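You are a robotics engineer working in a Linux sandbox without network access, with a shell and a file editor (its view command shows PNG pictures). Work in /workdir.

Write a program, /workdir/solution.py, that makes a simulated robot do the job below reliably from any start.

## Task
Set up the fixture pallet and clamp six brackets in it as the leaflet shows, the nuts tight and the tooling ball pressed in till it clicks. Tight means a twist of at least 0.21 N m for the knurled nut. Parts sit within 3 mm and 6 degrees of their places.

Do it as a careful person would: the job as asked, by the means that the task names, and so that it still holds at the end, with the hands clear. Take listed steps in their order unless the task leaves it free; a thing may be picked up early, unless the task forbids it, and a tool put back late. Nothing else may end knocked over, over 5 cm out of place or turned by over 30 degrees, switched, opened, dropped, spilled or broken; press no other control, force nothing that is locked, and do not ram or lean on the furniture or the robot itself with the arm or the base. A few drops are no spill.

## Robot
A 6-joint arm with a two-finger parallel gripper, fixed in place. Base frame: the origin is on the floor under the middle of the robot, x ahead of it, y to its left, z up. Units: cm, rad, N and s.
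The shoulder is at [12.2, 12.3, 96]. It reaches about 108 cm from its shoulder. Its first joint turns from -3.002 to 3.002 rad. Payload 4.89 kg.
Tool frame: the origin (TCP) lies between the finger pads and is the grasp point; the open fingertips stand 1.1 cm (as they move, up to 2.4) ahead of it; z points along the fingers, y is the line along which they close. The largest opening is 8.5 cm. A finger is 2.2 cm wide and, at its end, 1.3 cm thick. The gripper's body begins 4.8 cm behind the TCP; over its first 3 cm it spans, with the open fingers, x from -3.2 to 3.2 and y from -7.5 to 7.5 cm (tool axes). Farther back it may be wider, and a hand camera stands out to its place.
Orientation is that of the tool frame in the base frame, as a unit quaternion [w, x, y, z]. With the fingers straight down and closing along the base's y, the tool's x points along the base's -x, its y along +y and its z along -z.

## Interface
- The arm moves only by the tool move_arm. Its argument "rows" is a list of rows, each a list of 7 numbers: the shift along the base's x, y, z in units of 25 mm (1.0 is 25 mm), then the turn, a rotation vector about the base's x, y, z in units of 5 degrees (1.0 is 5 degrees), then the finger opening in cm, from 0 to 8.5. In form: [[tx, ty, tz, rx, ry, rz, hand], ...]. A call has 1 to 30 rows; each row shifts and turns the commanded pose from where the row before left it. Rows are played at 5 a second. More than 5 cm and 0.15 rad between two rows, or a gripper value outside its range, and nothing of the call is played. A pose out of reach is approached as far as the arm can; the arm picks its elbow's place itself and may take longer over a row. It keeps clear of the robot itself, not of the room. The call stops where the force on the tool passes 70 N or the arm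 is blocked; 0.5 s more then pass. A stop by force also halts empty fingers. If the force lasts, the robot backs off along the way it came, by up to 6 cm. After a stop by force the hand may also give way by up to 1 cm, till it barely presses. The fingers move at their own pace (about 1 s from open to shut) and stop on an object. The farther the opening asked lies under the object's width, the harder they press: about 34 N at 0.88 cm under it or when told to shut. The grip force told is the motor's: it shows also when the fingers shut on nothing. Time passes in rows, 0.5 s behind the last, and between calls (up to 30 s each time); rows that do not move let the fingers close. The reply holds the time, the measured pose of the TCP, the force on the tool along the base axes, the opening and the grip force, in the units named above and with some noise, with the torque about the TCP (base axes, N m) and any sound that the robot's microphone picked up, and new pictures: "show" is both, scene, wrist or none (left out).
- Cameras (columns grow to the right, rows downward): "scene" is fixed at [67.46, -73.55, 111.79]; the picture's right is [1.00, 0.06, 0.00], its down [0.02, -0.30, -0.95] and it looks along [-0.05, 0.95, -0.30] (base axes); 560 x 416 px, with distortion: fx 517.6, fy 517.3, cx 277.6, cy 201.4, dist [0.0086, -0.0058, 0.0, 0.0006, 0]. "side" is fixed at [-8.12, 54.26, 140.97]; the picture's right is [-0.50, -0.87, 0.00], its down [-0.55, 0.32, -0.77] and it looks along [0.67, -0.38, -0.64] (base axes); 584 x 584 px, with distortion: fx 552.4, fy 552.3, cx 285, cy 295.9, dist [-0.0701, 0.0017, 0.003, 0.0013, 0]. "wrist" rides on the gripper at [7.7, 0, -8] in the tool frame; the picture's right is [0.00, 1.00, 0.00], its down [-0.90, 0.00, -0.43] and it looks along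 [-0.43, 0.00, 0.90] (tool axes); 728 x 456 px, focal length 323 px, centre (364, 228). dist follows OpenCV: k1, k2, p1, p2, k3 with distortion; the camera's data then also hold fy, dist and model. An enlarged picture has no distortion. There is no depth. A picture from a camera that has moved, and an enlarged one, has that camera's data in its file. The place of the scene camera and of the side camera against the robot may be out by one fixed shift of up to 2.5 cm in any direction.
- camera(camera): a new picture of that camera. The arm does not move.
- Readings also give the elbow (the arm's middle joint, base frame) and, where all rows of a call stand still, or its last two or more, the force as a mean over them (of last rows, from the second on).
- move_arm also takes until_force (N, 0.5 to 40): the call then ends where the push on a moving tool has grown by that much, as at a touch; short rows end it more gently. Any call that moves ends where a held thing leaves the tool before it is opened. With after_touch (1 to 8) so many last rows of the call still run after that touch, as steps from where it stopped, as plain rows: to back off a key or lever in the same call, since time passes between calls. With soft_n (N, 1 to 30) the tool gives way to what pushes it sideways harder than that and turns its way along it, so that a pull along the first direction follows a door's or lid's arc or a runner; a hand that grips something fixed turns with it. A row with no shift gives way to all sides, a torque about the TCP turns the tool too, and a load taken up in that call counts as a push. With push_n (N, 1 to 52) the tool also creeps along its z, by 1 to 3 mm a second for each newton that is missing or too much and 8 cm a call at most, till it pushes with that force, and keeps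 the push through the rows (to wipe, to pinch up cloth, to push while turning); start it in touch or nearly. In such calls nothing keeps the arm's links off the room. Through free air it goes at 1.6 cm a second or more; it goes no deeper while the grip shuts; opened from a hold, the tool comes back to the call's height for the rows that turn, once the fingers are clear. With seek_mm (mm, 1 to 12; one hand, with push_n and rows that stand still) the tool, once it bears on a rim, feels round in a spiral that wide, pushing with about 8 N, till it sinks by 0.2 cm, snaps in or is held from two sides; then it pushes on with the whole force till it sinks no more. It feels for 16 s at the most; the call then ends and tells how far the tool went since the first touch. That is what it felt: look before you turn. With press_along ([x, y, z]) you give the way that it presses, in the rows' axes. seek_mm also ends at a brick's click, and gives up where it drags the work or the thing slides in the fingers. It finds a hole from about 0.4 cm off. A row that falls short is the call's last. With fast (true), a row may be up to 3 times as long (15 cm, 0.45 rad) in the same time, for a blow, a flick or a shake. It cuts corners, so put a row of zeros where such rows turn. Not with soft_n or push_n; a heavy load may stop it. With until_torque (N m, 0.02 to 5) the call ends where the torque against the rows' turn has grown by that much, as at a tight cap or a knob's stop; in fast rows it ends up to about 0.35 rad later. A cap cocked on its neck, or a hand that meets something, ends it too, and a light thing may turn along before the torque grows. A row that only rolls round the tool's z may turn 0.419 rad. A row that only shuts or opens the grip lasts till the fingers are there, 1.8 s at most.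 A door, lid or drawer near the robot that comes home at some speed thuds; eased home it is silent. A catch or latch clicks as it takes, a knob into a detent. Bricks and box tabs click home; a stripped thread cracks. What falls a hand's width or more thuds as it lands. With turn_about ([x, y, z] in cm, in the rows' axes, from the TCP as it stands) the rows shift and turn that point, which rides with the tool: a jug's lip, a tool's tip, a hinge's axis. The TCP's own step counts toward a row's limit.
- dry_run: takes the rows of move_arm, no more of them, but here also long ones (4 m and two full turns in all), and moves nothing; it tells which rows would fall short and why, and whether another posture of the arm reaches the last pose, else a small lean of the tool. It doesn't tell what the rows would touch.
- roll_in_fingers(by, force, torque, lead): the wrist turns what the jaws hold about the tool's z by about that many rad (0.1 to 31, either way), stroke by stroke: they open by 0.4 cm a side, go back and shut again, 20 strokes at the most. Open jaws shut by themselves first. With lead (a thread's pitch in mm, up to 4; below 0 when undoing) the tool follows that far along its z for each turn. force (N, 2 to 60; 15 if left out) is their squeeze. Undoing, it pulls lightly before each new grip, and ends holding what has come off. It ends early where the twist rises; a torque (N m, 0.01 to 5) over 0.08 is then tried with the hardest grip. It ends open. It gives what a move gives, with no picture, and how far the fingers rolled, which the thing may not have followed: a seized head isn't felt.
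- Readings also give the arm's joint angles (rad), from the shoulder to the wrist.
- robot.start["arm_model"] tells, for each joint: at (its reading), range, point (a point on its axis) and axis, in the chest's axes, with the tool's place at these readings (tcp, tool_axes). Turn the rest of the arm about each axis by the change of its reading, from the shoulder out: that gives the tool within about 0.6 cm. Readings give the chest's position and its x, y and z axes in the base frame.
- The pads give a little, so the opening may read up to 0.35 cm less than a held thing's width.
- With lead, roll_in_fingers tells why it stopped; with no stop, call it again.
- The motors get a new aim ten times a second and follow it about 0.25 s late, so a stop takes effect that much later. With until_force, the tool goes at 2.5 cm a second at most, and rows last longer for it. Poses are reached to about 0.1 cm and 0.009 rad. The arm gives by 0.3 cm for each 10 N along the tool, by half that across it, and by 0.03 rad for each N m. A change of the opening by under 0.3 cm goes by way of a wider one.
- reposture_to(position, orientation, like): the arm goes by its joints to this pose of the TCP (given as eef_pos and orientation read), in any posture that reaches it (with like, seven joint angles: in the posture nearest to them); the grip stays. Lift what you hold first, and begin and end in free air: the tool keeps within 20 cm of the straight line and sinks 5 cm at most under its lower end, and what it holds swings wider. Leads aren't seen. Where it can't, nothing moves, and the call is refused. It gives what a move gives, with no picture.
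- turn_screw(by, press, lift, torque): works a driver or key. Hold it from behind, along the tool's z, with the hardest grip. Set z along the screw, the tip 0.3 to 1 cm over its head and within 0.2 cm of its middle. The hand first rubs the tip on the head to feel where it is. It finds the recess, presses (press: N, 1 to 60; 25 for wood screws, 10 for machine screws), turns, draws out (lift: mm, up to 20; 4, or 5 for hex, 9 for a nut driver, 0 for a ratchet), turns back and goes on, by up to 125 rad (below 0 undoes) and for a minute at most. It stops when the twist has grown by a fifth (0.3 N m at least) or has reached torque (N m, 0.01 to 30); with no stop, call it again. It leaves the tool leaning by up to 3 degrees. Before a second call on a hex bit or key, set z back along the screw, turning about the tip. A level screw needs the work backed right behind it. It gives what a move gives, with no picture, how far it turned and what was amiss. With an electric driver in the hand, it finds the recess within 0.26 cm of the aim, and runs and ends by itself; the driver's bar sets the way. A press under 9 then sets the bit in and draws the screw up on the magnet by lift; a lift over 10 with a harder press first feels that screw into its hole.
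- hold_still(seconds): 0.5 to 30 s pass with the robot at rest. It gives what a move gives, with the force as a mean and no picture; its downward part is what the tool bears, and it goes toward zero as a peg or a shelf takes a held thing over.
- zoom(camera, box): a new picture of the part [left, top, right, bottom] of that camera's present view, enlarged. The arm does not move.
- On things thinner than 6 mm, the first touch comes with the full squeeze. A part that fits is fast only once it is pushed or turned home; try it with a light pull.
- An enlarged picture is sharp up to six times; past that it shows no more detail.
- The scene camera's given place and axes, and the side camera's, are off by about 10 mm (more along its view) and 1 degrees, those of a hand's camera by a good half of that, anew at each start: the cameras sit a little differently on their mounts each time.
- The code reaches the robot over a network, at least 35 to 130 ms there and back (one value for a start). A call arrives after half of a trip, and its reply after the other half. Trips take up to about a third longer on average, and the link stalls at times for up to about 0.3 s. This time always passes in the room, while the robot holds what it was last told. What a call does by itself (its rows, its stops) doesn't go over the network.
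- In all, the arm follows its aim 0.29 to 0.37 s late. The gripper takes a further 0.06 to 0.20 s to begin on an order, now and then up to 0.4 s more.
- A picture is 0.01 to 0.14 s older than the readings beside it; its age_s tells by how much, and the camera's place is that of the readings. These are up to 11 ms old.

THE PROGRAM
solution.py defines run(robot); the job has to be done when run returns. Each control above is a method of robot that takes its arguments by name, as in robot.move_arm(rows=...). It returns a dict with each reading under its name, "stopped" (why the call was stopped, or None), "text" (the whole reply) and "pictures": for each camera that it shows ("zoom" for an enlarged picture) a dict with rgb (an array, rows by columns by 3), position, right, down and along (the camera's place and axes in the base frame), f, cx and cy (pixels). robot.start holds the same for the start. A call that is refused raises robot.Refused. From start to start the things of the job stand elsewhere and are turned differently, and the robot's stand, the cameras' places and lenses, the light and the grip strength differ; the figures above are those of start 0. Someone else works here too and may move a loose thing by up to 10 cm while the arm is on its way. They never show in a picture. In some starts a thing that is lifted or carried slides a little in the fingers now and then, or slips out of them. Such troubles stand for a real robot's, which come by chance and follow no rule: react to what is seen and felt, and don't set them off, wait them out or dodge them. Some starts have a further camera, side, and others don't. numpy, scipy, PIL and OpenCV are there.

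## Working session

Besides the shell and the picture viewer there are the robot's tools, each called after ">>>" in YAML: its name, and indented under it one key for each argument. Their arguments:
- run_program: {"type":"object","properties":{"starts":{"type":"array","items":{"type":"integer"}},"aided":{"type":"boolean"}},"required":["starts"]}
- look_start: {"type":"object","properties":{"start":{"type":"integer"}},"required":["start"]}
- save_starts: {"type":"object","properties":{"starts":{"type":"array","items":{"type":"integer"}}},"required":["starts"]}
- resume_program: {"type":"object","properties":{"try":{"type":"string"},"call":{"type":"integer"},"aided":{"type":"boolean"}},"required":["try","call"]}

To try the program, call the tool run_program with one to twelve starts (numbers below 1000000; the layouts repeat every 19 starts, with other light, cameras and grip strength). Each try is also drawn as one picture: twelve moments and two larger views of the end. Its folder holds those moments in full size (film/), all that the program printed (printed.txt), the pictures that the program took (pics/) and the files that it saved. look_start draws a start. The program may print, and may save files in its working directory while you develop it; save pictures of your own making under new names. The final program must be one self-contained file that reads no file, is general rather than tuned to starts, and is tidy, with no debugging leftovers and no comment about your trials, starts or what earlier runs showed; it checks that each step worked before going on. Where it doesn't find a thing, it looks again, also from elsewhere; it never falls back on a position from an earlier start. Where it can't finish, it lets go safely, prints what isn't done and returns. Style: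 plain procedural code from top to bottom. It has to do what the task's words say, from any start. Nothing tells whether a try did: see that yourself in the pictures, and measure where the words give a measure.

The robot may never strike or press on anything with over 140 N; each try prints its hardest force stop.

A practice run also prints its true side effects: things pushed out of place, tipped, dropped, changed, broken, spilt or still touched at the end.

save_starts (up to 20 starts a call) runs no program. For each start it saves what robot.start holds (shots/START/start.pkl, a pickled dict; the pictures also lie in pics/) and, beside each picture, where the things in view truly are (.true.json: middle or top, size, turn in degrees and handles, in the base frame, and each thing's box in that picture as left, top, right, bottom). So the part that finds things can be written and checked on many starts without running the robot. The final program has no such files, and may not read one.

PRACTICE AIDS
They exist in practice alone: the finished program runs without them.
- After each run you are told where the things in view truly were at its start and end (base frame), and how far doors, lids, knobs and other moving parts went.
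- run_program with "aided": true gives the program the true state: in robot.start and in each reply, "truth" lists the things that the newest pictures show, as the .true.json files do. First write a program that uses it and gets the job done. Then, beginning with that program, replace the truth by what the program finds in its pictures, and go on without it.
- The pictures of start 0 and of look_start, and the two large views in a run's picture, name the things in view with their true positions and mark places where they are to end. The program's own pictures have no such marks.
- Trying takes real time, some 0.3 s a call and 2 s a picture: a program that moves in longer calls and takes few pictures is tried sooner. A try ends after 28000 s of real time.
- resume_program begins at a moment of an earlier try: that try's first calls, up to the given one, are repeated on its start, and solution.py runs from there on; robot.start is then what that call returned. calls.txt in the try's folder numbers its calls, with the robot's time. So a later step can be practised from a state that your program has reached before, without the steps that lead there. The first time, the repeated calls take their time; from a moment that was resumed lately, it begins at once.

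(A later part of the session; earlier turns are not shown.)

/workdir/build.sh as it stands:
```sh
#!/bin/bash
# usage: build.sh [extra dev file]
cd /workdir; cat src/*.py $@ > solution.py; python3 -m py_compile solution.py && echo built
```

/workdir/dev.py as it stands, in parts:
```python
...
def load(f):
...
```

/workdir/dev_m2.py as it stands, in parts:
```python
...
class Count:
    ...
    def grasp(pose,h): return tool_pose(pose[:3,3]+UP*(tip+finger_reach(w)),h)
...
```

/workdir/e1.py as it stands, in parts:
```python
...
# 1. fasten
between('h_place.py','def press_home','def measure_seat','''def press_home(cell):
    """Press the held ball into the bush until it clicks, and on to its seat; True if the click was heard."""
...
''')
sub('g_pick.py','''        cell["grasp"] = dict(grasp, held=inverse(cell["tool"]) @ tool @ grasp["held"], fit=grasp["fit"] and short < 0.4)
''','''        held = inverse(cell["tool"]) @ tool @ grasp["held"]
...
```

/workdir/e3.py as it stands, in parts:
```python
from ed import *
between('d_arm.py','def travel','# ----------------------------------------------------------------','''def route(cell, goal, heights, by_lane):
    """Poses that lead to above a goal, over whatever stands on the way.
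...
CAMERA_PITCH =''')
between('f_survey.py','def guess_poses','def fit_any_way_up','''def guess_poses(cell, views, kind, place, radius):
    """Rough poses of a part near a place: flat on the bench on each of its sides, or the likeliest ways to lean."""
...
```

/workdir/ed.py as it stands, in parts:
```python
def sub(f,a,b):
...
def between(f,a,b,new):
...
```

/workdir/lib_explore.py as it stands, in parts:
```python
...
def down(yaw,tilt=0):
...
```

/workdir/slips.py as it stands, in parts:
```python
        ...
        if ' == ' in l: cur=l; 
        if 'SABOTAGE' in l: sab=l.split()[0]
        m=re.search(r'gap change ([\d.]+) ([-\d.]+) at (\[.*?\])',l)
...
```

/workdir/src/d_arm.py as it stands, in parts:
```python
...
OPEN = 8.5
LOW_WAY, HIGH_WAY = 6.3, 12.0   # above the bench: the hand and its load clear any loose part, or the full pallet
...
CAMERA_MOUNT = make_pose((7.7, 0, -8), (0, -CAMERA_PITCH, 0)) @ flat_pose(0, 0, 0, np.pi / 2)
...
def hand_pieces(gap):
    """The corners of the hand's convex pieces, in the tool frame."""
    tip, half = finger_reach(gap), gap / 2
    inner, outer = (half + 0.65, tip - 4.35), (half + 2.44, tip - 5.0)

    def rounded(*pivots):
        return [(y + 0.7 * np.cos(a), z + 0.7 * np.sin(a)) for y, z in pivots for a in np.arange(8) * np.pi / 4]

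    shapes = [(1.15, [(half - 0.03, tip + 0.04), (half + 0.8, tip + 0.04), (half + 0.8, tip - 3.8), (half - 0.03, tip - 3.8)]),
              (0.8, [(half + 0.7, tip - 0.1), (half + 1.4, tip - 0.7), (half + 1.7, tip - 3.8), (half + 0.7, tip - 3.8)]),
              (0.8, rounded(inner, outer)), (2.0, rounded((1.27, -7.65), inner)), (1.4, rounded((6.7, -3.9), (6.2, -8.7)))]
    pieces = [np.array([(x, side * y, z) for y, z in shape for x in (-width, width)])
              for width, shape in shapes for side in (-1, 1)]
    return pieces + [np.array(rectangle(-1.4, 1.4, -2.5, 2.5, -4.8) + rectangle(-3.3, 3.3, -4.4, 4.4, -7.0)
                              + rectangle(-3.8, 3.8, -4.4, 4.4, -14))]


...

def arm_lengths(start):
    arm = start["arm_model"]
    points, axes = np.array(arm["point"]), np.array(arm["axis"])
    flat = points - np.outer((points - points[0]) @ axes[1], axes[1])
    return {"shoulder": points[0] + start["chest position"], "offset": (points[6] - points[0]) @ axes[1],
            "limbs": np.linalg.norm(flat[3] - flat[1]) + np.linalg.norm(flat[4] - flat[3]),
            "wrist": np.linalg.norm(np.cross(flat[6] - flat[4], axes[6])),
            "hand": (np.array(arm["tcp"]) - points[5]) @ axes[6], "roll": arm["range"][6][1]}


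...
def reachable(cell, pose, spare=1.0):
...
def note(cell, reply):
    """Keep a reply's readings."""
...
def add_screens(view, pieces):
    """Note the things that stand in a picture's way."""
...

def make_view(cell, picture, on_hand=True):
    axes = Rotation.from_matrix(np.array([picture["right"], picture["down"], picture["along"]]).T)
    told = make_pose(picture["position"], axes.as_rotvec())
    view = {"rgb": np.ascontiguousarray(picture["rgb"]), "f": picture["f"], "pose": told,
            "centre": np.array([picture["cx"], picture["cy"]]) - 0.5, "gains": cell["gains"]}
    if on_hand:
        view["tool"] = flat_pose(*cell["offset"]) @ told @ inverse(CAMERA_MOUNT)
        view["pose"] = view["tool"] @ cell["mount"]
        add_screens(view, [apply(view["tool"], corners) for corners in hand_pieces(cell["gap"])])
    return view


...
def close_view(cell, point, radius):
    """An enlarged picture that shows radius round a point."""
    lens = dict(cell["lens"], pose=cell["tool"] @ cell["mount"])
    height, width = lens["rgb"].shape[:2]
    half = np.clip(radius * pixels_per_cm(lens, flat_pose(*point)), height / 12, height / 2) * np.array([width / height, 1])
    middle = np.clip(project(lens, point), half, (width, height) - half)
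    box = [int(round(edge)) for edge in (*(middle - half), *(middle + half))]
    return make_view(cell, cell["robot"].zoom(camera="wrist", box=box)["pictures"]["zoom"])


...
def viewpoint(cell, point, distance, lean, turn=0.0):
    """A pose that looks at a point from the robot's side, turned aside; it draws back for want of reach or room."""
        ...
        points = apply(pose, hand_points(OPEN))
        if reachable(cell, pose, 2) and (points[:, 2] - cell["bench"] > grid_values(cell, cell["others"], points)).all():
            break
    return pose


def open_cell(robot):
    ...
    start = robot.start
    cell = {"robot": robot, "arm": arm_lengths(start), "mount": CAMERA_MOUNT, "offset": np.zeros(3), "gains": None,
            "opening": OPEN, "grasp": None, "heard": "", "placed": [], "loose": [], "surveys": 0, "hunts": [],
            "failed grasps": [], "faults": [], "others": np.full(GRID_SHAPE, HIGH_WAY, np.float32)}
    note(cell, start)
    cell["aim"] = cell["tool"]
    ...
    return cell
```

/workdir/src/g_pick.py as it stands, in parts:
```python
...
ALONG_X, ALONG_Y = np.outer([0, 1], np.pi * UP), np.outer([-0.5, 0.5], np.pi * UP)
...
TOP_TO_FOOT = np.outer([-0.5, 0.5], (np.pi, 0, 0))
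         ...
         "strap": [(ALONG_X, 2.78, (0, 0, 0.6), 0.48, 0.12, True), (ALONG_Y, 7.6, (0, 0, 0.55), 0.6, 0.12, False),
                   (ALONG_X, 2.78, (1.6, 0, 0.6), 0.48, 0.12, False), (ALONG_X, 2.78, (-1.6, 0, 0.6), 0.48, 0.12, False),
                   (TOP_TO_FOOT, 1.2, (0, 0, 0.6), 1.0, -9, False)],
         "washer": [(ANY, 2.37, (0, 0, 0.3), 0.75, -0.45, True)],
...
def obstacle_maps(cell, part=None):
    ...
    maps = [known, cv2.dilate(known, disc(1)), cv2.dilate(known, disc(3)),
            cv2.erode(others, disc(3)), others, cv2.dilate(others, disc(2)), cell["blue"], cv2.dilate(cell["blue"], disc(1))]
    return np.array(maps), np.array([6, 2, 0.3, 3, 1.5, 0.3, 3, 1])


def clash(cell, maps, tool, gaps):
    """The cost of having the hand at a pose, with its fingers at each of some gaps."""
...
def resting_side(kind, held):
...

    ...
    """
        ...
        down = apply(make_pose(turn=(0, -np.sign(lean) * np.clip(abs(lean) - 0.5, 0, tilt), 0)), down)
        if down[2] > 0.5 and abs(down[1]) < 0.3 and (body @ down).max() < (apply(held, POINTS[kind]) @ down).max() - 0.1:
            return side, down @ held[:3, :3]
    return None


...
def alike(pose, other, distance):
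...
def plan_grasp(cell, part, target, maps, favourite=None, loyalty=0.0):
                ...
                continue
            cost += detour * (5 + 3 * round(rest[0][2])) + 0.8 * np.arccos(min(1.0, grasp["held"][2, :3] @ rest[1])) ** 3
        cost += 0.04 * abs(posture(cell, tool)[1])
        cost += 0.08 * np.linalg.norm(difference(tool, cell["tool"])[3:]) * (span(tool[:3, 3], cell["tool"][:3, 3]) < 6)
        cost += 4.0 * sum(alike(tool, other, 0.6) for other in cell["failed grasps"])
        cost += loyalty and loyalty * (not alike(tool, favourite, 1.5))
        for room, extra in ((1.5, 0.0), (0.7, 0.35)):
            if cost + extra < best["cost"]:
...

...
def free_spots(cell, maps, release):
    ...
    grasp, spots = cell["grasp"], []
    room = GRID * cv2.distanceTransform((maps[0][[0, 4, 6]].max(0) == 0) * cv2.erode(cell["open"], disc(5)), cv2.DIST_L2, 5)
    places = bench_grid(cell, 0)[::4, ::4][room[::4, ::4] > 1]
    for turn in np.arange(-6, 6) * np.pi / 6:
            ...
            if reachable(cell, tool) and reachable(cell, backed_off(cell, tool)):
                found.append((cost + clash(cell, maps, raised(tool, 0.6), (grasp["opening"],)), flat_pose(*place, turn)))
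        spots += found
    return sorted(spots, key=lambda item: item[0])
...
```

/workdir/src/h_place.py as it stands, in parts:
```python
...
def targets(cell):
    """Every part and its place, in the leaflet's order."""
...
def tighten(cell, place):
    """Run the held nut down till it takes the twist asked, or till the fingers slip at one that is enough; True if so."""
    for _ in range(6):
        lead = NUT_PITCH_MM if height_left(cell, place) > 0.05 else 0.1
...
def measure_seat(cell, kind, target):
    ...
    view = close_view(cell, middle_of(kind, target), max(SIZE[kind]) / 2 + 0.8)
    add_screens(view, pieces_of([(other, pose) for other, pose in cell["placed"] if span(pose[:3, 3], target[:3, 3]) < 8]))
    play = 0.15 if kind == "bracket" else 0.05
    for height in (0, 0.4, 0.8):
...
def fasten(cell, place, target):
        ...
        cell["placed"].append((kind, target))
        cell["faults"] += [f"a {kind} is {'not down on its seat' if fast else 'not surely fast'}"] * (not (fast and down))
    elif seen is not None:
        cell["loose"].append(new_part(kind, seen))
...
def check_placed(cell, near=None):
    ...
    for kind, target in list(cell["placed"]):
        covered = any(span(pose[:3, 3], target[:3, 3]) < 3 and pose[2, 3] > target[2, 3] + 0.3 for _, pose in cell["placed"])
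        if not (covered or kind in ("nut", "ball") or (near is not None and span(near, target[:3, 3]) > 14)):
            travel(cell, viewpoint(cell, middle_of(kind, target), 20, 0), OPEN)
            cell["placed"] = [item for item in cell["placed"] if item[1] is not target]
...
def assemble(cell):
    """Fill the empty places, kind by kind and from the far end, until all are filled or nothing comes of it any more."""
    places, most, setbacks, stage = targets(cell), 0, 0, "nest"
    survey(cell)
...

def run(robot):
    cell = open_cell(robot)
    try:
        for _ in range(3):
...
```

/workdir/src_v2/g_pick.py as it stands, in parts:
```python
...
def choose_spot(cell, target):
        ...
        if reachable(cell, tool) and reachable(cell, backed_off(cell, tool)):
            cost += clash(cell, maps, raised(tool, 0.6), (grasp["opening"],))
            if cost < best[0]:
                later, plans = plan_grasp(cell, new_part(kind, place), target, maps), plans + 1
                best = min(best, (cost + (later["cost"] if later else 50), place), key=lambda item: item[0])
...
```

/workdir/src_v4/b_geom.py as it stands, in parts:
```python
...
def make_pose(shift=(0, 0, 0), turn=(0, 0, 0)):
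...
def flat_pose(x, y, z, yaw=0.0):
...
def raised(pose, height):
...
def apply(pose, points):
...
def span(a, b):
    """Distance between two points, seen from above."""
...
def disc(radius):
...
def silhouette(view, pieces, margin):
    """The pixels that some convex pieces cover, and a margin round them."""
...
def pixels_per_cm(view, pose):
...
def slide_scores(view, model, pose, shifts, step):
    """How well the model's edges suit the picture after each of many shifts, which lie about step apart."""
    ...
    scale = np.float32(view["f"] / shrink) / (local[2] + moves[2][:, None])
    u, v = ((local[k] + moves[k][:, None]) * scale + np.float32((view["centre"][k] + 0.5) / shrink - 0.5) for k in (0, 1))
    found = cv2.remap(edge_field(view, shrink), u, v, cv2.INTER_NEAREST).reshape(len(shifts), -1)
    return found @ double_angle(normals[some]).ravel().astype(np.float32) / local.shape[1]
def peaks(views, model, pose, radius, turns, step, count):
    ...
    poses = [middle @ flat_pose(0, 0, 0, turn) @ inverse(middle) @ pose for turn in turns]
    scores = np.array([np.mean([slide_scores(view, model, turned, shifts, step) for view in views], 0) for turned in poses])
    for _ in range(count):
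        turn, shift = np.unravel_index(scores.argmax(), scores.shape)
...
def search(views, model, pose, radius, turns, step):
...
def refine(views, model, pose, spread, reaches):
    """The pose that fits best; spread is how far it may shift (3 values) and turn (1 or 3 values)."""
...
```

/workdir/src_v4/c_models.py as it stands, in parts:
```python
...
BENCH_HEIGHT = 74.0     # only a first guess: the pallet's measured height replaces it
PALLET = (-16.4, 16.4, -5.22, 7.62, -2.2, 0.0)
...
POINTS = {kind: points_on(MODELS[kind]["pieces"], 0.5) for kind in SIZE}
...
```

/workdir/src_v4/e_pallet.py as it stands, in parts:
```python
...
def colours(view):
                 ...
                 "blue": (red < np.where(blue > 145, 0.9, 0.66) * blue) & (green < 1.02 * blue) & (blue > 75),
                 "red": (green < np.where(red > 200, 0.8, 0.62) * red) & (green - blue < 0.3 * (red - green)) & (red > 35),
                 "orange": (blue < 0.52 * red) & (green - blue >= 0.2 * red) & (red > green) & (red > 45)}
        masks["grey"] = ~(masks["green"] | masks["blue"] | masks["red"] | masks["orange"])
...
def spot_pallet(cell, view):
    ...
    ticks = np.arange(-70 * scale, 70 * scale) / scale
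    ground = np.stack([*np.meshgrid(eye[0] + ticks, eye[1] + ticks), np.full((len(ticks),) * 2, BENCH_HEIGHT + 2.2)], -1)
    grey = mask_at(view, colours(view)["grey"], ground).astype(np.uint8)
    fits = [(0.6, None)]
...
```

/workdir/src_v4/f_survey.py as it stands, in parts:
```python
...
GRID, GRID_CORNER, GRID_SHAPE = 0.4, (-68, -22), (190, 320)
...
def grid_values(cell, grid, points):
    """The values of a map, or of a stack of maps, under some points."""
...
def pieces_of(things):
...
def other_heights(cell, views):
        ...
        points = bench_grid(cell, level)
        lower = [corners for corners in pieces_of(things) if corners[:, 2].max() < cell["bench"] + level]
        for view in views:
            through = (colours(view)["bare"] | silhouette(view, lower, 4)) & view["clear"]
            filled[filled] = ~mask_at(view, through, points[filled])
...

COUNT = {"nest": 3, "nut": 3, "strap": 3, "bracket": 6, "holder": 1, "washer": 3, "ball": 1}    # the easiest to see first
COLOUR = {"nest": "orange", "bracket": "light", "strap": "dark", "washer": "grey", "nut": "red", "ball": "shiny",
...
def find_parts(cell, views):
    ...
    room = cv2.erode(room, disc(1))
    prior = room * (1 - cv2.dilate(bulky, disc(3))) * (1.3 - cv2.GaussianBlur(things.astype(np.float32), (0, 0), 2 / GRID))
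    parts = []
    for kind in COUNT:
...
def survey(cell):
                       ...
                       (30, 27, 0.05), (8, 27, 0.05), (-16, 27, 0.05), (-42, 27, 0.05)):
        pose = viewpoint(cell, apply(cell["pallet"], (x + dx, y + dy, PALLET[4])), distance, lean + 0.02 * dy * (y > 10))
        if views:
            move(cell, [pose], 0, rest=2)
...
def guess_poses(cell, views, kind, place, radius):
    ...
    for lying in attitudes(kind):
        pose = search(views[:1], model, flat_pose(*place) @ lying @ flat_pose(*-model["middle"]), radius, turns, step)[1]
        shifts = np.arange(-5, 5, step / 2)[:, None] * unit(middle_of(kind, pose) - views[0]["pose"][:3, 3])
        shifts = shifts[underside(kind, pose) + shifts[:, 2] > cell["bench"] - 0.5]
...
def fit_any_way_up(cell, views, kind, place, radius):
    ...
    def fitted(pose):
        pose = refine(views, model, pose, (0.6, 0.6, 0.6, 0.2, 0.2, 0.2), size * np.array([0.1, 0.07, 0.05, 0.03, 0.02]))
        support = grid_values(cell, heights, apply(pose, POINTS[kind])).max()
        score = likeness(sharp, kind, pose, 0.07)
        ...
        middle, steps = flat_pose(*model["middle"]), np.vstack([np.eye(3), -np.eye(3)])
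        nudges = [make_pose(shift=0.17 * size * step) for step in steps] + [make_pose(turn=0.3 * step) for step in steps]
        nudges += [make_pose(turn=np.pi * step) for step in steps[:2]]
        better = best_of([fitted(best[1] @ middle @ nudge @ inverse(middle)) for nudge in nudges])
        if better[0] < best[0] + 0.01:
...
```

```bash
cd /workdir; ./build.sh dev_log.py; grep -c SABOTAGE runs/025_*/log.txt | cut -d: -f2 | tr '\n' ' '; echo; for s in 12 13 14 15 16 17 18 19 20 21 22 23; do echo "## $s"; grep -h 'SABOTAGE\|HUNT.* r 2\|close_on failed\|gap drift\|SURVEY\|left the tool' runs/025_start$s/log.txt | sed 's/NOTE //; s/SABOTAGE//; s/  */ /g' | cut -c1-70 | tr '\n' ';' | cut -c1-1100; echo; done
```

```text
built
3 4 3 3 3 3 4 2 4 4 3 3 
## 12
 30 SURVEY 101s; 197 drop at [-42.5 3.5 4.4 y45]; 216 HUNT bracket r 2 0.95 [-42.0 3.7 -2.3 y28] 27s; 488 drop at [27.5 16.1 6.7 y45]; 507 HUNT washer r 2 0.97 [27.3 9.9 -1.5 y-15 t3] 5s; 540 close_on failed; 640 drop at [36.4 -0.3 7.8 y45]; 659 HUNT ball r 2 0.47 [32.5 8.0 -2.5 y44 t11] 29s; 677 SURVEY 7s; 710 HUNT ball r 2 0.84 [33.0 0.1 -1.5 y101 t90] 6s;

## 13
 30 SURVEY 90s; 119 HUNT nest r 2 0.88 [-12.0 23.7 -2.3 y169] 13s; 162 drop at [-27.8 15.9 7.8 y45]; 213 HUNT bracket r 2 0.94 [-33.0 1.4 -1.9 y-78] 29s; 329 SURVEY 10s; 357 HUNT bracket r 2 0.86 [-24.7 2.5 -0.7 y29 t81] 23s; 465 drop at [24.9 15.9 6.6 y45]; 484 HUNT strap r 2 0.90 [26.7 16.1 -2.3 y-110] 22s; 606 drop at [-2.5 22.5 3.3 y45]; 625 HUNT nut r 2 0.83 [-1.7 21.2 -0.8 y4 t89] 7s; 636 !! move_arm stopped in row 15: the held thing left the tool; the ; 655 HUNT nut r 2 0.77 [0.6 16.0 -2.2 y-45] 5s; 775 drop at [10.0 8.8 7.9 y45]; 794 HUNT ball r 2 0.74 [15.5 11.8 -1.4 y-116 t90] 4s; 822 !! move_arm stopped in row 6: the held thing left the tool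; the c; 841 HUNT ball r 2 0.71 [9.1 12.0 -1.4 y-37 t92] 6s;

## 14
 30 SURVEY 71s; 341 drop at [30.8 12.9 6.5 y45]; 360 HUNT strap r 2 0.90 [32.8 3.4 -1.4 y88 t13] 9s; 494 drop at [33.7 25.4 6.5 y45]; 514 HUNT nut r 2 0.74 [33.7 25.4 -2.2 y-135] 9s; 604 drop at [4.7 5.9 9.2 y45]; 632 SURVEY 13s; 661 HUNT ball r 2 0.73 [3.0 21.6 -1.4 y172 t90] 7s;

## 15
 30 SURVEY 90s; 182 drop at [-14.8 16.0 7.8 y45]; 201 HUNT bracket r 2 0.90 [-20.5 14.5 0.3 y166 t116] 23s; 510 drop at [27.4 15.9 6.8 y45]; 529 HUNT nut r 2 0.77 [29.8 18.9 -0.4 y45 t180] 6s; 668 drop at [11.1 7.3 8.7 y45]; 687 HUNT ball r 2 0.73 [16.8 9.8 -1.4 y-1 t91] 11s;

## 16
 30 SURVEY 81s; 432 drop at [22.6 7.7 4.3 y45]; 451 HUNT washer r 2 0.95 [22.5 7.8 0.0 y-30 t179] 3s; 586 drop at [7.0 22.6 12.3 y45]; 606 HUNT nut r 2 0.79 [6.5 22.9 -2.3 y45] 6s; 636 drop at [21.3 16.1 7.8 y45]; 655 HUNT ball r 2 0.72 [19.7 17.5 -1.5 y-28 t90] 24s;

## 17
 30 SURVEY 77s; 66 drop at [-11.6 11.9 7.9 y45]; 85 HUNT nest r 2 0.93 [-12.4 18.9 -2.3 y58] 16s; 184 drop at [-37.7 3.7 9.9 y45]; 203 HUNT bracket r 2 0.75 [-40.1 -4.6 -0.2 y166 t101] 30s; 320 HUNT bracket r 2 0.84 [-23.1 31.9 -2.3 y177] 15s; 517 drop at [22.6 -1.2 6.6 y45]; 540 HUNT strap r 2 0.93 [24.5 -1.3 -2.2 y164] 26s;

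## 18
 30 SURVEY 75s; 220 drop at [-43.1 2.7 4.4 y45]; 239 HUNT bracket r 2 1.09 [-42.9 2.5 -2.3 y160] 36s; 368 drop at [21.0 15.9 6.5 y45]; 387 HUNT strap r 2 0.94 [29.6 15.9 -2.2 y31 t1] 21s; 531 drop at [22.2 29.8 12.3 y45]; 551 HUNT nut r 2 0.76 [22.4 29.9 -2.2 y-122] 7s; 618 drop at [30.0 9.6 8.0 y45]; 637 HUNT ball r 2 0.93 [30.1 -0.0 -2.2 y45] 7s;

## 19
 30 SURVEY 101s; 78 HUNT nest r 2 0.89 [-9.3 24.7 -2.2 y-6] 21s; 254 drop at [-24.6 14.0 7.8 y45]; 273 HUNT bracket r 2 0.96 [-23.7 18.9 -2.3 y75] 15s; 593 drop at [-0.2 -0.3 11.1 y45]; 613 HUNT nut r 2 0.72 [1.1 5.7 2.2 y90 t152] 24s; 674 HUNT nut r 2 0.85 [-12.9 10.7 -0.7 y12 t90] 6s;

## 20
 30 SURVEY 98s; 169 drop at [-24.9 16.0 7.8 y45]; 188 HUNT bracket r 2 0.85 [-26.9 9.4 -0.6 y85 t100] 31s; 364 drop at [18.6 16.0 6.9 y45]; 383 HUNT strap r 2 0.85 [21.9 12.9 -0.7 y-35 t170] 13s; 588 drop at [9.5 -0.3 10.6 y45]; 615 HUNT washer r 2 0.70 [15.7 1.7 -0.1 y90] 23s; 749 drop at [26.6 14.2 4.7 y45]; 768 HUNT ball r 2 0.83 [26.5 14.2 -2.2 y120] 9s;

## 21
 30 SURVEY 93s; 125 drop at [5.5 16.4 4.5 y45]; 144 HUNT nest r 2 0.92 [5.5 16.4 -2.2 y13] 16s; 358 drop at [39.0 1.6 12.4 y45]; 378 HUNT strap r 2 0.98 [39.3 2.0 -2.2 y-97 t1] 8s; 391 close_on failed; 415 HUNT strap r 2 0.97 [37.5 -4.7 -2.3 y84] 11s; 621 drop at [7.1 19.4 7.8 y45]; 641 HUNT nut r 2 0.78 [-4.1 23.9 -0.4 y-90 t180] 7s; 708 drop at [8.7 10.0 7.9 y45]; 727 HUNT ball r 2 0.79 [11.2 10.9 -1.5 y67 t89] 4s;

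## 22
 30 SURVEY 81s; 118 drop at [30.9 36.9 4.6 y45]; 137 HUNT nest r 2 0.94 [31.3 37.7 -2.2 y131] 13s; 252 !! move_arm stopped in row 6: the held thing left the tool; the c; 271 HUNT bracket r 2 1.03 [-28.5 -2.2 -1.8 y76] 11s; 319 drop at [-17.1 23.9 12.5 y45]; 338 HUNT bracket r 2 0.98 [-18.0 23.2 -0.9 y67 t100] 11s; 556 drop at [34.6 3.3 10.3 y45];

## 23
 30 SURVEY 107s; 260 drop at [-28.0 2.1 4.8 y45]; 279 HUNT bracket r 2 0.95 [-27.6 2.7 -1.8 y-71] 26s; 429 drop at [9.7 -0.2 10.9 y45]; 459 HUNT strap r 2 0.98 [21.6 -4.4 -1.0 y72 t180] 22s; 619 drop at [12.7 -7.8 3.3 y45]; 683 SURVEY 1s; 706 HUNT nut r 2 0.43 [-58.8 -0.1 -1.0 y179 t81] 7s; 744 SURVEY 2s; 763 HUNT nut r 2 0.49 [-58.8 0.5 -1.0 y83 t92] 17s; 800 SURVEY 1s; 837 HUNT nut r 2 0.44 [-58.9 0.1 -1.4 y180 t57] 9s; 855 SURVEY 5s; 902 SURVEY 1s; 934 HUNT nut r 2 0.42 [-61.0 1.6 -0.7 y178 t89] 4s; 961 SURVEY 1s;1006 SURVEY 1s;1024 HUNT nut r 2 0.44 [-58.9 0.1 -1.4 y150 t58] 7s;
```

```bash
cd /workdir; cat src/*.py > tmp/all.py; python3 -m pyflakes tmp/all.py 2>&1 | head; python3 - <<'E'
import ast,re,collections
s=open('/workdir/tmp/all.py').read(); t=ast.parse(s)
names=[]
for n in t.body:
    if isinstance(n,ast.FunctionDef): names.append(n.name)
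    elif isinstance(n,ast.Assign):
        for x in ast.walk(n.targets[0]):
            if isinstance(x,ast.Name): names.append(x.id)
loads=collections.Counter(x.id for x in ast.walk(t) if isinstance(x,ast.Name) and isinstance(x.ctx,ast.Load))
print('unused',[n for n in names if not loads[n]]); print('dups',[n for n,c in collections.Counter(names).items() if c>1])
for f in [n for n in ast.walk(t) if isinstance(n,ast.FunctionDef)]:
    st={x.id for x in ast.walk(f) if isinstance(x,ast.Name) and isinstance(x.ctx,ast.Store)}|{a.arg for a in f.args.args}
    ld={x.id for x in ast.walk(f) if isinstance(x,ast.Name) and isinstance(x.ctx,ast.Load)}
    if st-ld-{'_'}: print(f.name,'unused locals',st-ld-{'_'})
    sh=(st&set(names))
    if sh: print(f.name,'shadows',sh)
L=s.split('\n'); print(len(L),'lines; >120:',sum(len(l)>120 for l in L),'max',max(map(len,L)))
for i,l in enumerate(L):
    if len(l)>120: print(i+1,len(l),l.strip()[:60])
keys=collections.Counter(re.findall(r'cell\["([a-z ]+)"\]',s)); print(keys)
print([f.name for f in t.body if isinstance(f,ast.FunctionDef) and not ast.get_docstring(f) and f.end_lineno-f.lineno>5])
E
```

```text
python3.13: No module named pyflakes
unused ['run']
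dups []
other_heights shadows {'lower'}
1851 lines; >120: 26 max 127
353 122 u, v = ((local[k] + moves[k][:, None]) * scale + np.float32(
365 124 scores = np.array([np.mean([slide_scores(view, model, turned
562 127 shapes = [(1.15, [(half - 0.03, tip + 0.04), (half + 0.8, ti
563 122 (0.8, [(half + 0.7, tip - 0.1), (half + 1.4, tip - 0.7), (ha
564 123 (0.8, rounded(inner, outer)), (2.0, rounded((1.27, -7.65), i
766 124 half = np.clip(radius * pixels_per_cm(lens, flat_pose(*point
785 121 if reachable(cell, pose, 2) and (points[:, 2] - cell["bench"
821 123 "red": (green < np.where(red > 200, 0.8, 0.62) * red) & (gre
839 121 ground = np.stack([*np.meshgrid(eye[0] + ticks, eye[1] + tic
1029 122 COUNT = {"nest": 3, "nut": 3, "strap": 3, "bracket": 6, "hol
1100 123 prior = room * (1 - cv2.dilate(bulky, disc(3))) * (1.3 - cv2
1155 121 pose = viewpoint(cell, apply(cell["pallet"], (x + dx, y + dy
1223 121 pose = search(views[:1], model, flat_pose(*place) @ lying @ 
1240 121 pose = refine(views, model, pose, (0.6, 0.6, 0.6, 0.2, 0.2, 
1256 121 nudges = [make_pose(shift=0.17 * size * step) for step in st
1322 121 (ALONG_X, 2.78, (1.6, 0, 0.6), 0.48, 0.12, False), (ALONG_X,
1339 125 cv2.erode(others, disc(3)), others, cv2.dilate(others, disc(
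1368 121 if down[2] > 0.5 and abs(down[1]) < 0.3 and (body @ down).ma
1437 121 cost += detour * (5 + 3 * round(rest[0][2])) + 0.8 * np.arcc
1580 124 room = GRID * cv2.distanceTransform((maps[0][[0, 4, 6]].max(
1592 121 found.append((cost + clash(cell, maps, raised(tool, 0.6), (g
1696 122 """Run the held nut down till it takes the twist asked, or t
1721 123 add_screens(view, pieces_of([(other, pose) for other, pose i
1766 122 cell["faults"] += [f"a {kind} is {'not down on its seat' if 
1776 125 covered = any(span(pose[:3, 3], target[:3, 3]) < 3 and pose[
1809 121 """Fill the empty places, kind by kind and from the far end,
Counter({'tool': 24, 'aim': 20, 'grasp': 19, 'bench': 18, 'loose': 15, 'pallet': 13, 'placed': 12, 'others': 10, 'arm': 7, 'gap': 6, 'robot': 5, 'mount': 5, 'area': 5, 'open': 5, 'offset': 4, 'blue': 4, 'heard': 3, 'hunts': 3, 'failed grasps': 3, 'reply': 2, 'opening': 2, 'gains': 2, 'lens': 2, 'surveys': 2, 'fixtures': 2, 'faults': 2})
['add_box', 'pallet_model', 'nest_model', 'strap_model', 'ball_model', 'arm_lengths', 'make_view', 'run']
```

```bash
cd /workdir; rm -rf src_v5; cp -r src src_v5; cat > e4.py <<'E'
from ed import *
sub('b_geom.py','''    u, v = ((local[k] + moves[k][:, None]) * scale + np.float32((view["centre"][k] + 0.5) / shrink - 0.5) for k in (0, 1))
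''','''    centre = ((view["centre"] + 0.5) / shrink - 0.5).astype(np.float32)
    u, v = ((local[k] + moves[k][:, None]) * scale + centre[k] for k in (0, 1))
''')
sub('b_geom.py','''    scores = np.array([np.mean([slide_scores(view, model, turned, shifts, step) for view in views], 0) for turned in poses])
''','''    scores = np.mean([[slide_scores(view, model, turned, shifts, step) for view in views] for turned in poses], 1)
''')
between('d_arm.py','    shapes = [(1.15,','    pieces = [np.array([(x, side','''    pad = [(half - 0.03, tip + 0.04), (half + 0.8, tip + 0.04), (half + 0.8, tip - 3.8), (half - 0.03, tip - 3.8)]
    back = [(half + 0.7, tip - 0.1), (half + 1.4, tip - 0.7), (half + 1.7, tip - 3.8), (half + 0.7, tip - 3.8)]
    shapes = [(1.15, pad), (0.8, back), (0.8, rounded(inner, outer)), (2.0, rounded((1.27, -7.65), inner)),
              (1.4, rounded((6.7, -3.9), (6.2, -8.7)))]
''')
sub('d_arm.py','''    half = np.clip(radius * pixels_per_cm(lens, flat_pose(*point)), height / 12, height / 2) * np.array([width / height, 1])
''','''    half_height = np.clip(radius * pixels_per_cm(lens, flat_pose(*point)), height / 12, height / 2)
    half = half_height * np.array([width / height, 1])
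''')
sub('d_arm.py','''        if reachable(cell, pose, 2) and (points[:, 2] - cell["bench"] > grid_values(cell, cell["others"], points)).all():
''','''        has_room = (points[:, 2] - cell["bench"] > grid_values(cell, cell["others"], points)).all()
        if has_room and reachable(cell, pose, 2):
''')
sub('d_arm.py','''def arm_lengths(start):
''','''def arm_lengths(start):
    """The few measures of the arm that decide what it can reach."""
''')
sub('d_arm.py','''def make_view(cell, picture, on_hand=True):
''','''def make_view(cell, picture, on_hand=True):
    """A picture with its camera's pose; that of the hand camera is taken from the tool and the calibrated mount."""
''')
between('d_arm.py','''    cell = {"robot": robot,''','''    note(cell, start)''','''    cell = {"robot": robot, "arm": arm_lengths(start), "opening": OPEN, "grasp": None, "heard": "",
            "mount": CAMERA_MOUNT, "offset": np.zeros(3), "gains": None,    # the hand camera's calibration
            "placed": [], "loose": [], "faults": [],                        # how the job stands
            "surveys": 0, "hunts": [], "failed grasps": [],                 # what has been tried
            "others": np.full(GRID_SHAPE, HIGH_WAY, np.float32)}            # heights of all that is not a part
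''')
sub('e_pallet.py','''                 "red": (green < np.where(red > 200, 0.8, 0.62) * red) & (green - blue < 0.3 * (red - green)) & (red > 35),
''','''                 "red": ((green < np.where(red > 200, 0.8, 0.62) * red) & (green - blue < 0.3 * (red - green))
                         & (red > 35)),
''')
sub('e_pallet.py','''    ground = np.stack([*np.meshgrid(eye[0] + ticks, eye[1] + ticks), np.full((len(ticks),) * 2, BENCH_HEIGHT + 2.2)], -1)
''','''    ground = np.concatenate(np.meshgrid(eye[0] + ticks, eye[1] + ticks, BENCH_HEIGHT - PALLET[4]), -1)
''')
sub('e_pallet.py','''        lower = [corners for''','''        below = [corners for''')
sub('e_pallet.py','''silhouette(view, lower, 4)''','''silhouette(view, below, 4)''')
sub('f_survey.py','''"washer": 3, "ball": 1}    # the easiest to see first''','''"washer": 3, "ball": 1}    # plainest first''')
sub('f_survey.py','''    prior = room * (1 - cv2.dilate(bulky, disc(3))) * (1.3 - cv2.GaussianBlur(things.astype(np.float32), (0, 0), 2 / GRID))
''','''    clutter = cv2.GaussianBlur(things.astype(np.float32), (0, 0), 2 / GRID)
    prior = room * (1 - cv2.dilate(bulky, disc(3))) * (1.3 - clutter)
''')
sub('f_survey.py','''        pose = viewpoint(cell, apply(cell["pallet"], (x + dx, y + dy, PALLET[4])), distance, lean + 0.02 * dy * (y > 10))
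''','''        point = apply(cell["pallet"], (x + dx, y + dy, PALLET[4]))
        pose = viewpoint(cell, point, distance, lean + 0.02 * dy * (y > 10))
''')
sub('f_survey.py','''        pose = search(views[:1], model, flat_pose(*place) @ lying @ flat_pose(*-model["middle"]), radius, turns, step)[1]
''','''        pose = flat_pose(*place) @ lying @ flat_pose(*-model["middle"])
        pose = search(views[:1], model, pose, radius, turns, step)[1]
''')
sub('f_survey.py','''        pose = refine(views, model, pose, (0.6, 0.6, 0.6, 0.2, 0.2, 0.2), size * np.array([0.1, 0.07, 0.05, 0.03, 0.02]))
''','''        reaches = size * np.array([0.1, 0.07, 0.05, 0.03, 0.02])
        pose = refine(views, model, pose, (0.6, 0.6, 0.6, 0.2, 0.2, 0.2), reaches)
''')
sub('f_survey.py','''        nudges = [make_pose(shift=0.17 * size * step) for step in steps] + [make_pose(turn=0.3 * step) for step in steps]
        nudges += [make_pose(turn=np.pi * step) for step in steps[:2]]
''','''        nudges = [make_pose(shift=0.17 * size * step) for step in steps]
        nudges += [make_pose(turn=turn) for turn in (*0.3 * steps, *np.pi * steps[:2])]
''')
sub('g_pick.py','''                   (ALONG_X, 2.78, (1.6, 0, 0.6), 0.48, 0.12, False), (ALONG_X, 2.78, (-1.6, 0, 0.6), 0.48, 0.12, False),
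                   (TOP_TO_FOOT, 1.2,''','''                   (ALONG_X, 2.78, (1.6, 0, 0.6), 0.48, 0.12, False),
                   (ALONG_X, 2.78, (-1.6, 0, 0.6), 0.48, 0.12, False), (TOP_TO_FOOT, 1.2,''')
sub('g_pick.py','''            cv2.erode(others, disc(3)), others, cv2.dilate(others, disc(2)), cell["blue"], cv2.dilate(cell["blue"], disc(1))]
''','''            cv2.erode(others, disc(3)), others, cv2.dilate(others, disc(2)),
            cell["blue"], cv2.dilate(cell["blue"], disc(1))]
''')
sub('g_pick.py','''        if down[2] > 0.5 and abs(down[1]) < 0.3 and (body @ down).max() < (apply(held, POINTS[kind]) @ down).max() - 0.1:
''','''        hand_is_clear = (body @ down).max() < (apply(held, POINTS[kind]) @ down).max() - 0.1
        if hand_is_clear and down[2] > 0.5 and abs(down[1]) < 0.3:
''')
sub('g_pick.py','''            cost += detour * (5 + 3 * round(rest[0][2])) + 0.8 * np.arccos(min(1.0, grasp["held"][2, :3] @ rest[1])) ** 3
''','''            side, down = rest
            cost += detour * (5 + 3 * round(side[2])) + 0.8 * np.arccos(min(1.0, grasp["held"][2, :3] @ down)) ** 3
''')
sub('g_pick.py','''        cost += loyalty and loyalty * (not alike(tool, favourite, 1.5))
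''','''        if favourite is not None and not alike(tool, favourite, 1.5):
            cost += loyalty
''')
sub('g_pick.py','''    room = GRID * cv2.distanceTransform((maps[0][[0, 4, 6]].max(0) == 0) * cv2.erode(cell["open"], disc(5)), cv2.DIST_L2, 5)
''','''    bare = (maps[0][[0, 4, 6]].max(0) == 0) * cv2.erode(cell["open"], disc(5))
    room = GRID * cv2.distanceTransform(bare, cv2.DIST_L2, 5)
''')
sub('g_pick.py','''                found.append((cost + clash(cell, maps, raised(tool, 0.6), (grasp["opening"],)), flat_pose(*place, turn)))
''','''                cost += clash(cell, maps, raised(tool, 0.6), (grasp["opening"],))
                found.append((cost, flat_pose(*place, turn)))
''')
sub('h_place.py','''    """Run the held nut down till it takes the twist asked, or till the fingers slip at one that is enough; True if so."""
''','''    """Run the held nut down; True if it takes the twist asked, or if the fingers slip at one that is enough."""
''')
sub('h_place.py','''    add_screens(view, pieces_of([(other, pose) for other, pose in cell["placed"] if span(pose[:3, 3], target[:3, 3]) < 8]))
''','''    neighbours = [(other, pose) for other, pose in cell["placed"] if span(pose[:3, 3], target[:3, 3]) < 8]
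    add_screens(view, pieces_of(neighbours))
''')
sub('h_place.py','''        cell["faults"] += [f"a {kind} is {'not down on its seat' if fast else 'not surely fast'}"] * (not (fast and down))
''','''        if not (fast and down):
            cell["faults"].append(f"a {kind} is not down on its seat" if fast else f"a {kind} may not be fast")
''')
sub('h_place.py','''        covered = any(span(pose[:3, 3], target[:3, 3]) < 3 and pose[2, 3] > target[2, 3] + 0.3 for _, pose in cell["placed"])
''','''        covered = any(span(pose[:3, 3], target[:3, 3]) < 3 and pose[2, 3] > target[2, 3] + 0.3
                      for _, pose in cell["placed"])
''')
sub('h_place.py','''    """Fill the empty places, kind by kind and from the far end, until all are filled or nothing comes of it any more."""
''','''    """Fill the empty places, kind by kind and from the far end, until all are filled or there is no more headway."""
''')
sub('h_place.py','''def run(robot):
''','''def run(robot):
    """Find the pallet, calibrate the hand camera on it, fit the parts, lift the hand clear and tell what is left."""
''')
E
python3 e4.py && ./build.sh dev_log.py && cat src/*.py | awk 'length>120{print NR": "length}'; diff -r src_v5 src | grep -c '^[<>]'
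cat > t34.py <<'E'
# same results from src_v5 and src?
import glob,numpy as np,cv2,pickle,gzip,json
def env(d):
    g={}
    for f in sorted(glob.glob(d+'/*.py')): exec(compile(open(f).read(),f,'exec'),g)
    return g
from dev import load
out=[]
for d in ('src_v5','src'):
    g=env(d); R=[]
    def fat(v):
        v=dict(v); v['rgb']=cv2.imdecode(v['png'],1); g['add_screens'](v,[g['apply'](v['tool'],c) for c in g['hand_pieces'](v['gap'])]); return v
    s=load('runs/024_start80/survey1.pkl'); cell=s['cell']; views=[fat(v) for v in s['views']]
    P=g['find_parts'](cell,views); R+=[p for _,_,p in P]; R.append(g['other_heights'](cell,views)); R.append(g['hand_points'](3.0))
    h=load(sorted(glob.glob('runs/024_start82/h*.pkl'))[-1]); r=g['fit_any_way_up'](h['cell'],[fat(v) for v in h['views']],h['kind'],h['place'],h['radius']); R.append(r[1])
    cell=h['cell']; part=g['new_part']('strap',r[1]); cell['loose'].append(part); T=g['targets'](cell)[9][1]
    gr=g['plan_grasp'](cell,part,T,g['obstacle_maps'](cell,part)); R.append(gr['tool']); cell['grasp']=gr; R+=list(g['choose_spot'](cell,T)); R.append(g['viewpoint'](cell,T[:3,3],20,0))
    v=fat(s['views'][1]); R.append(g['spot_pallet'](s['cell'],v)); out.append(R)
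print(len(out[0]),len(out[1]),[None if a is None else float(np.abs(a-b).max()) for a,b in zip(*out)])
E
timeout 550 python3 t34.py
```

```text
33
33 33 [0.0, 0.0, 0.0, 0.0, 0.0, 0.0, 0.0, 0.0, 0.0, 0.0, 0.0, 0.0, 0.0, 0.0, 0.0, 0.0, 0.0, 0.0, 0.0, 0.0, 0.0, 0.0, 0.0, 0.0, 0.0, 0.0, 0.0, 0.0, 0.0, 0.0, 0.0, 0.0, 0.0]Traceback (most recent call last):
  File "/workdir/e4.py", line 43, in <module>
    sub('e_pallet.py','''        lower = [corners for''','''        below = [corners for''')
    ~~~^^^^^^^^^^^^^^^^^^^^^^^^^^^^^^^^^^^^^^^^^^^^^^^^^^^^^^^^^^^^^^^^^^^^^^^^^^^^^^^^^^^^^
  File "/workdir/ed.py", line 3, in sub
    s=open(f).read(); assert s.count(a)==1,(f,a,s.count(a)); open(f,'w').write(s.replace(a,b))
                             ^^^^^^^^^^^^^
AssertionError: ('/workdir/src/e_pallet.py', '        lower = [corners for', 0)
```

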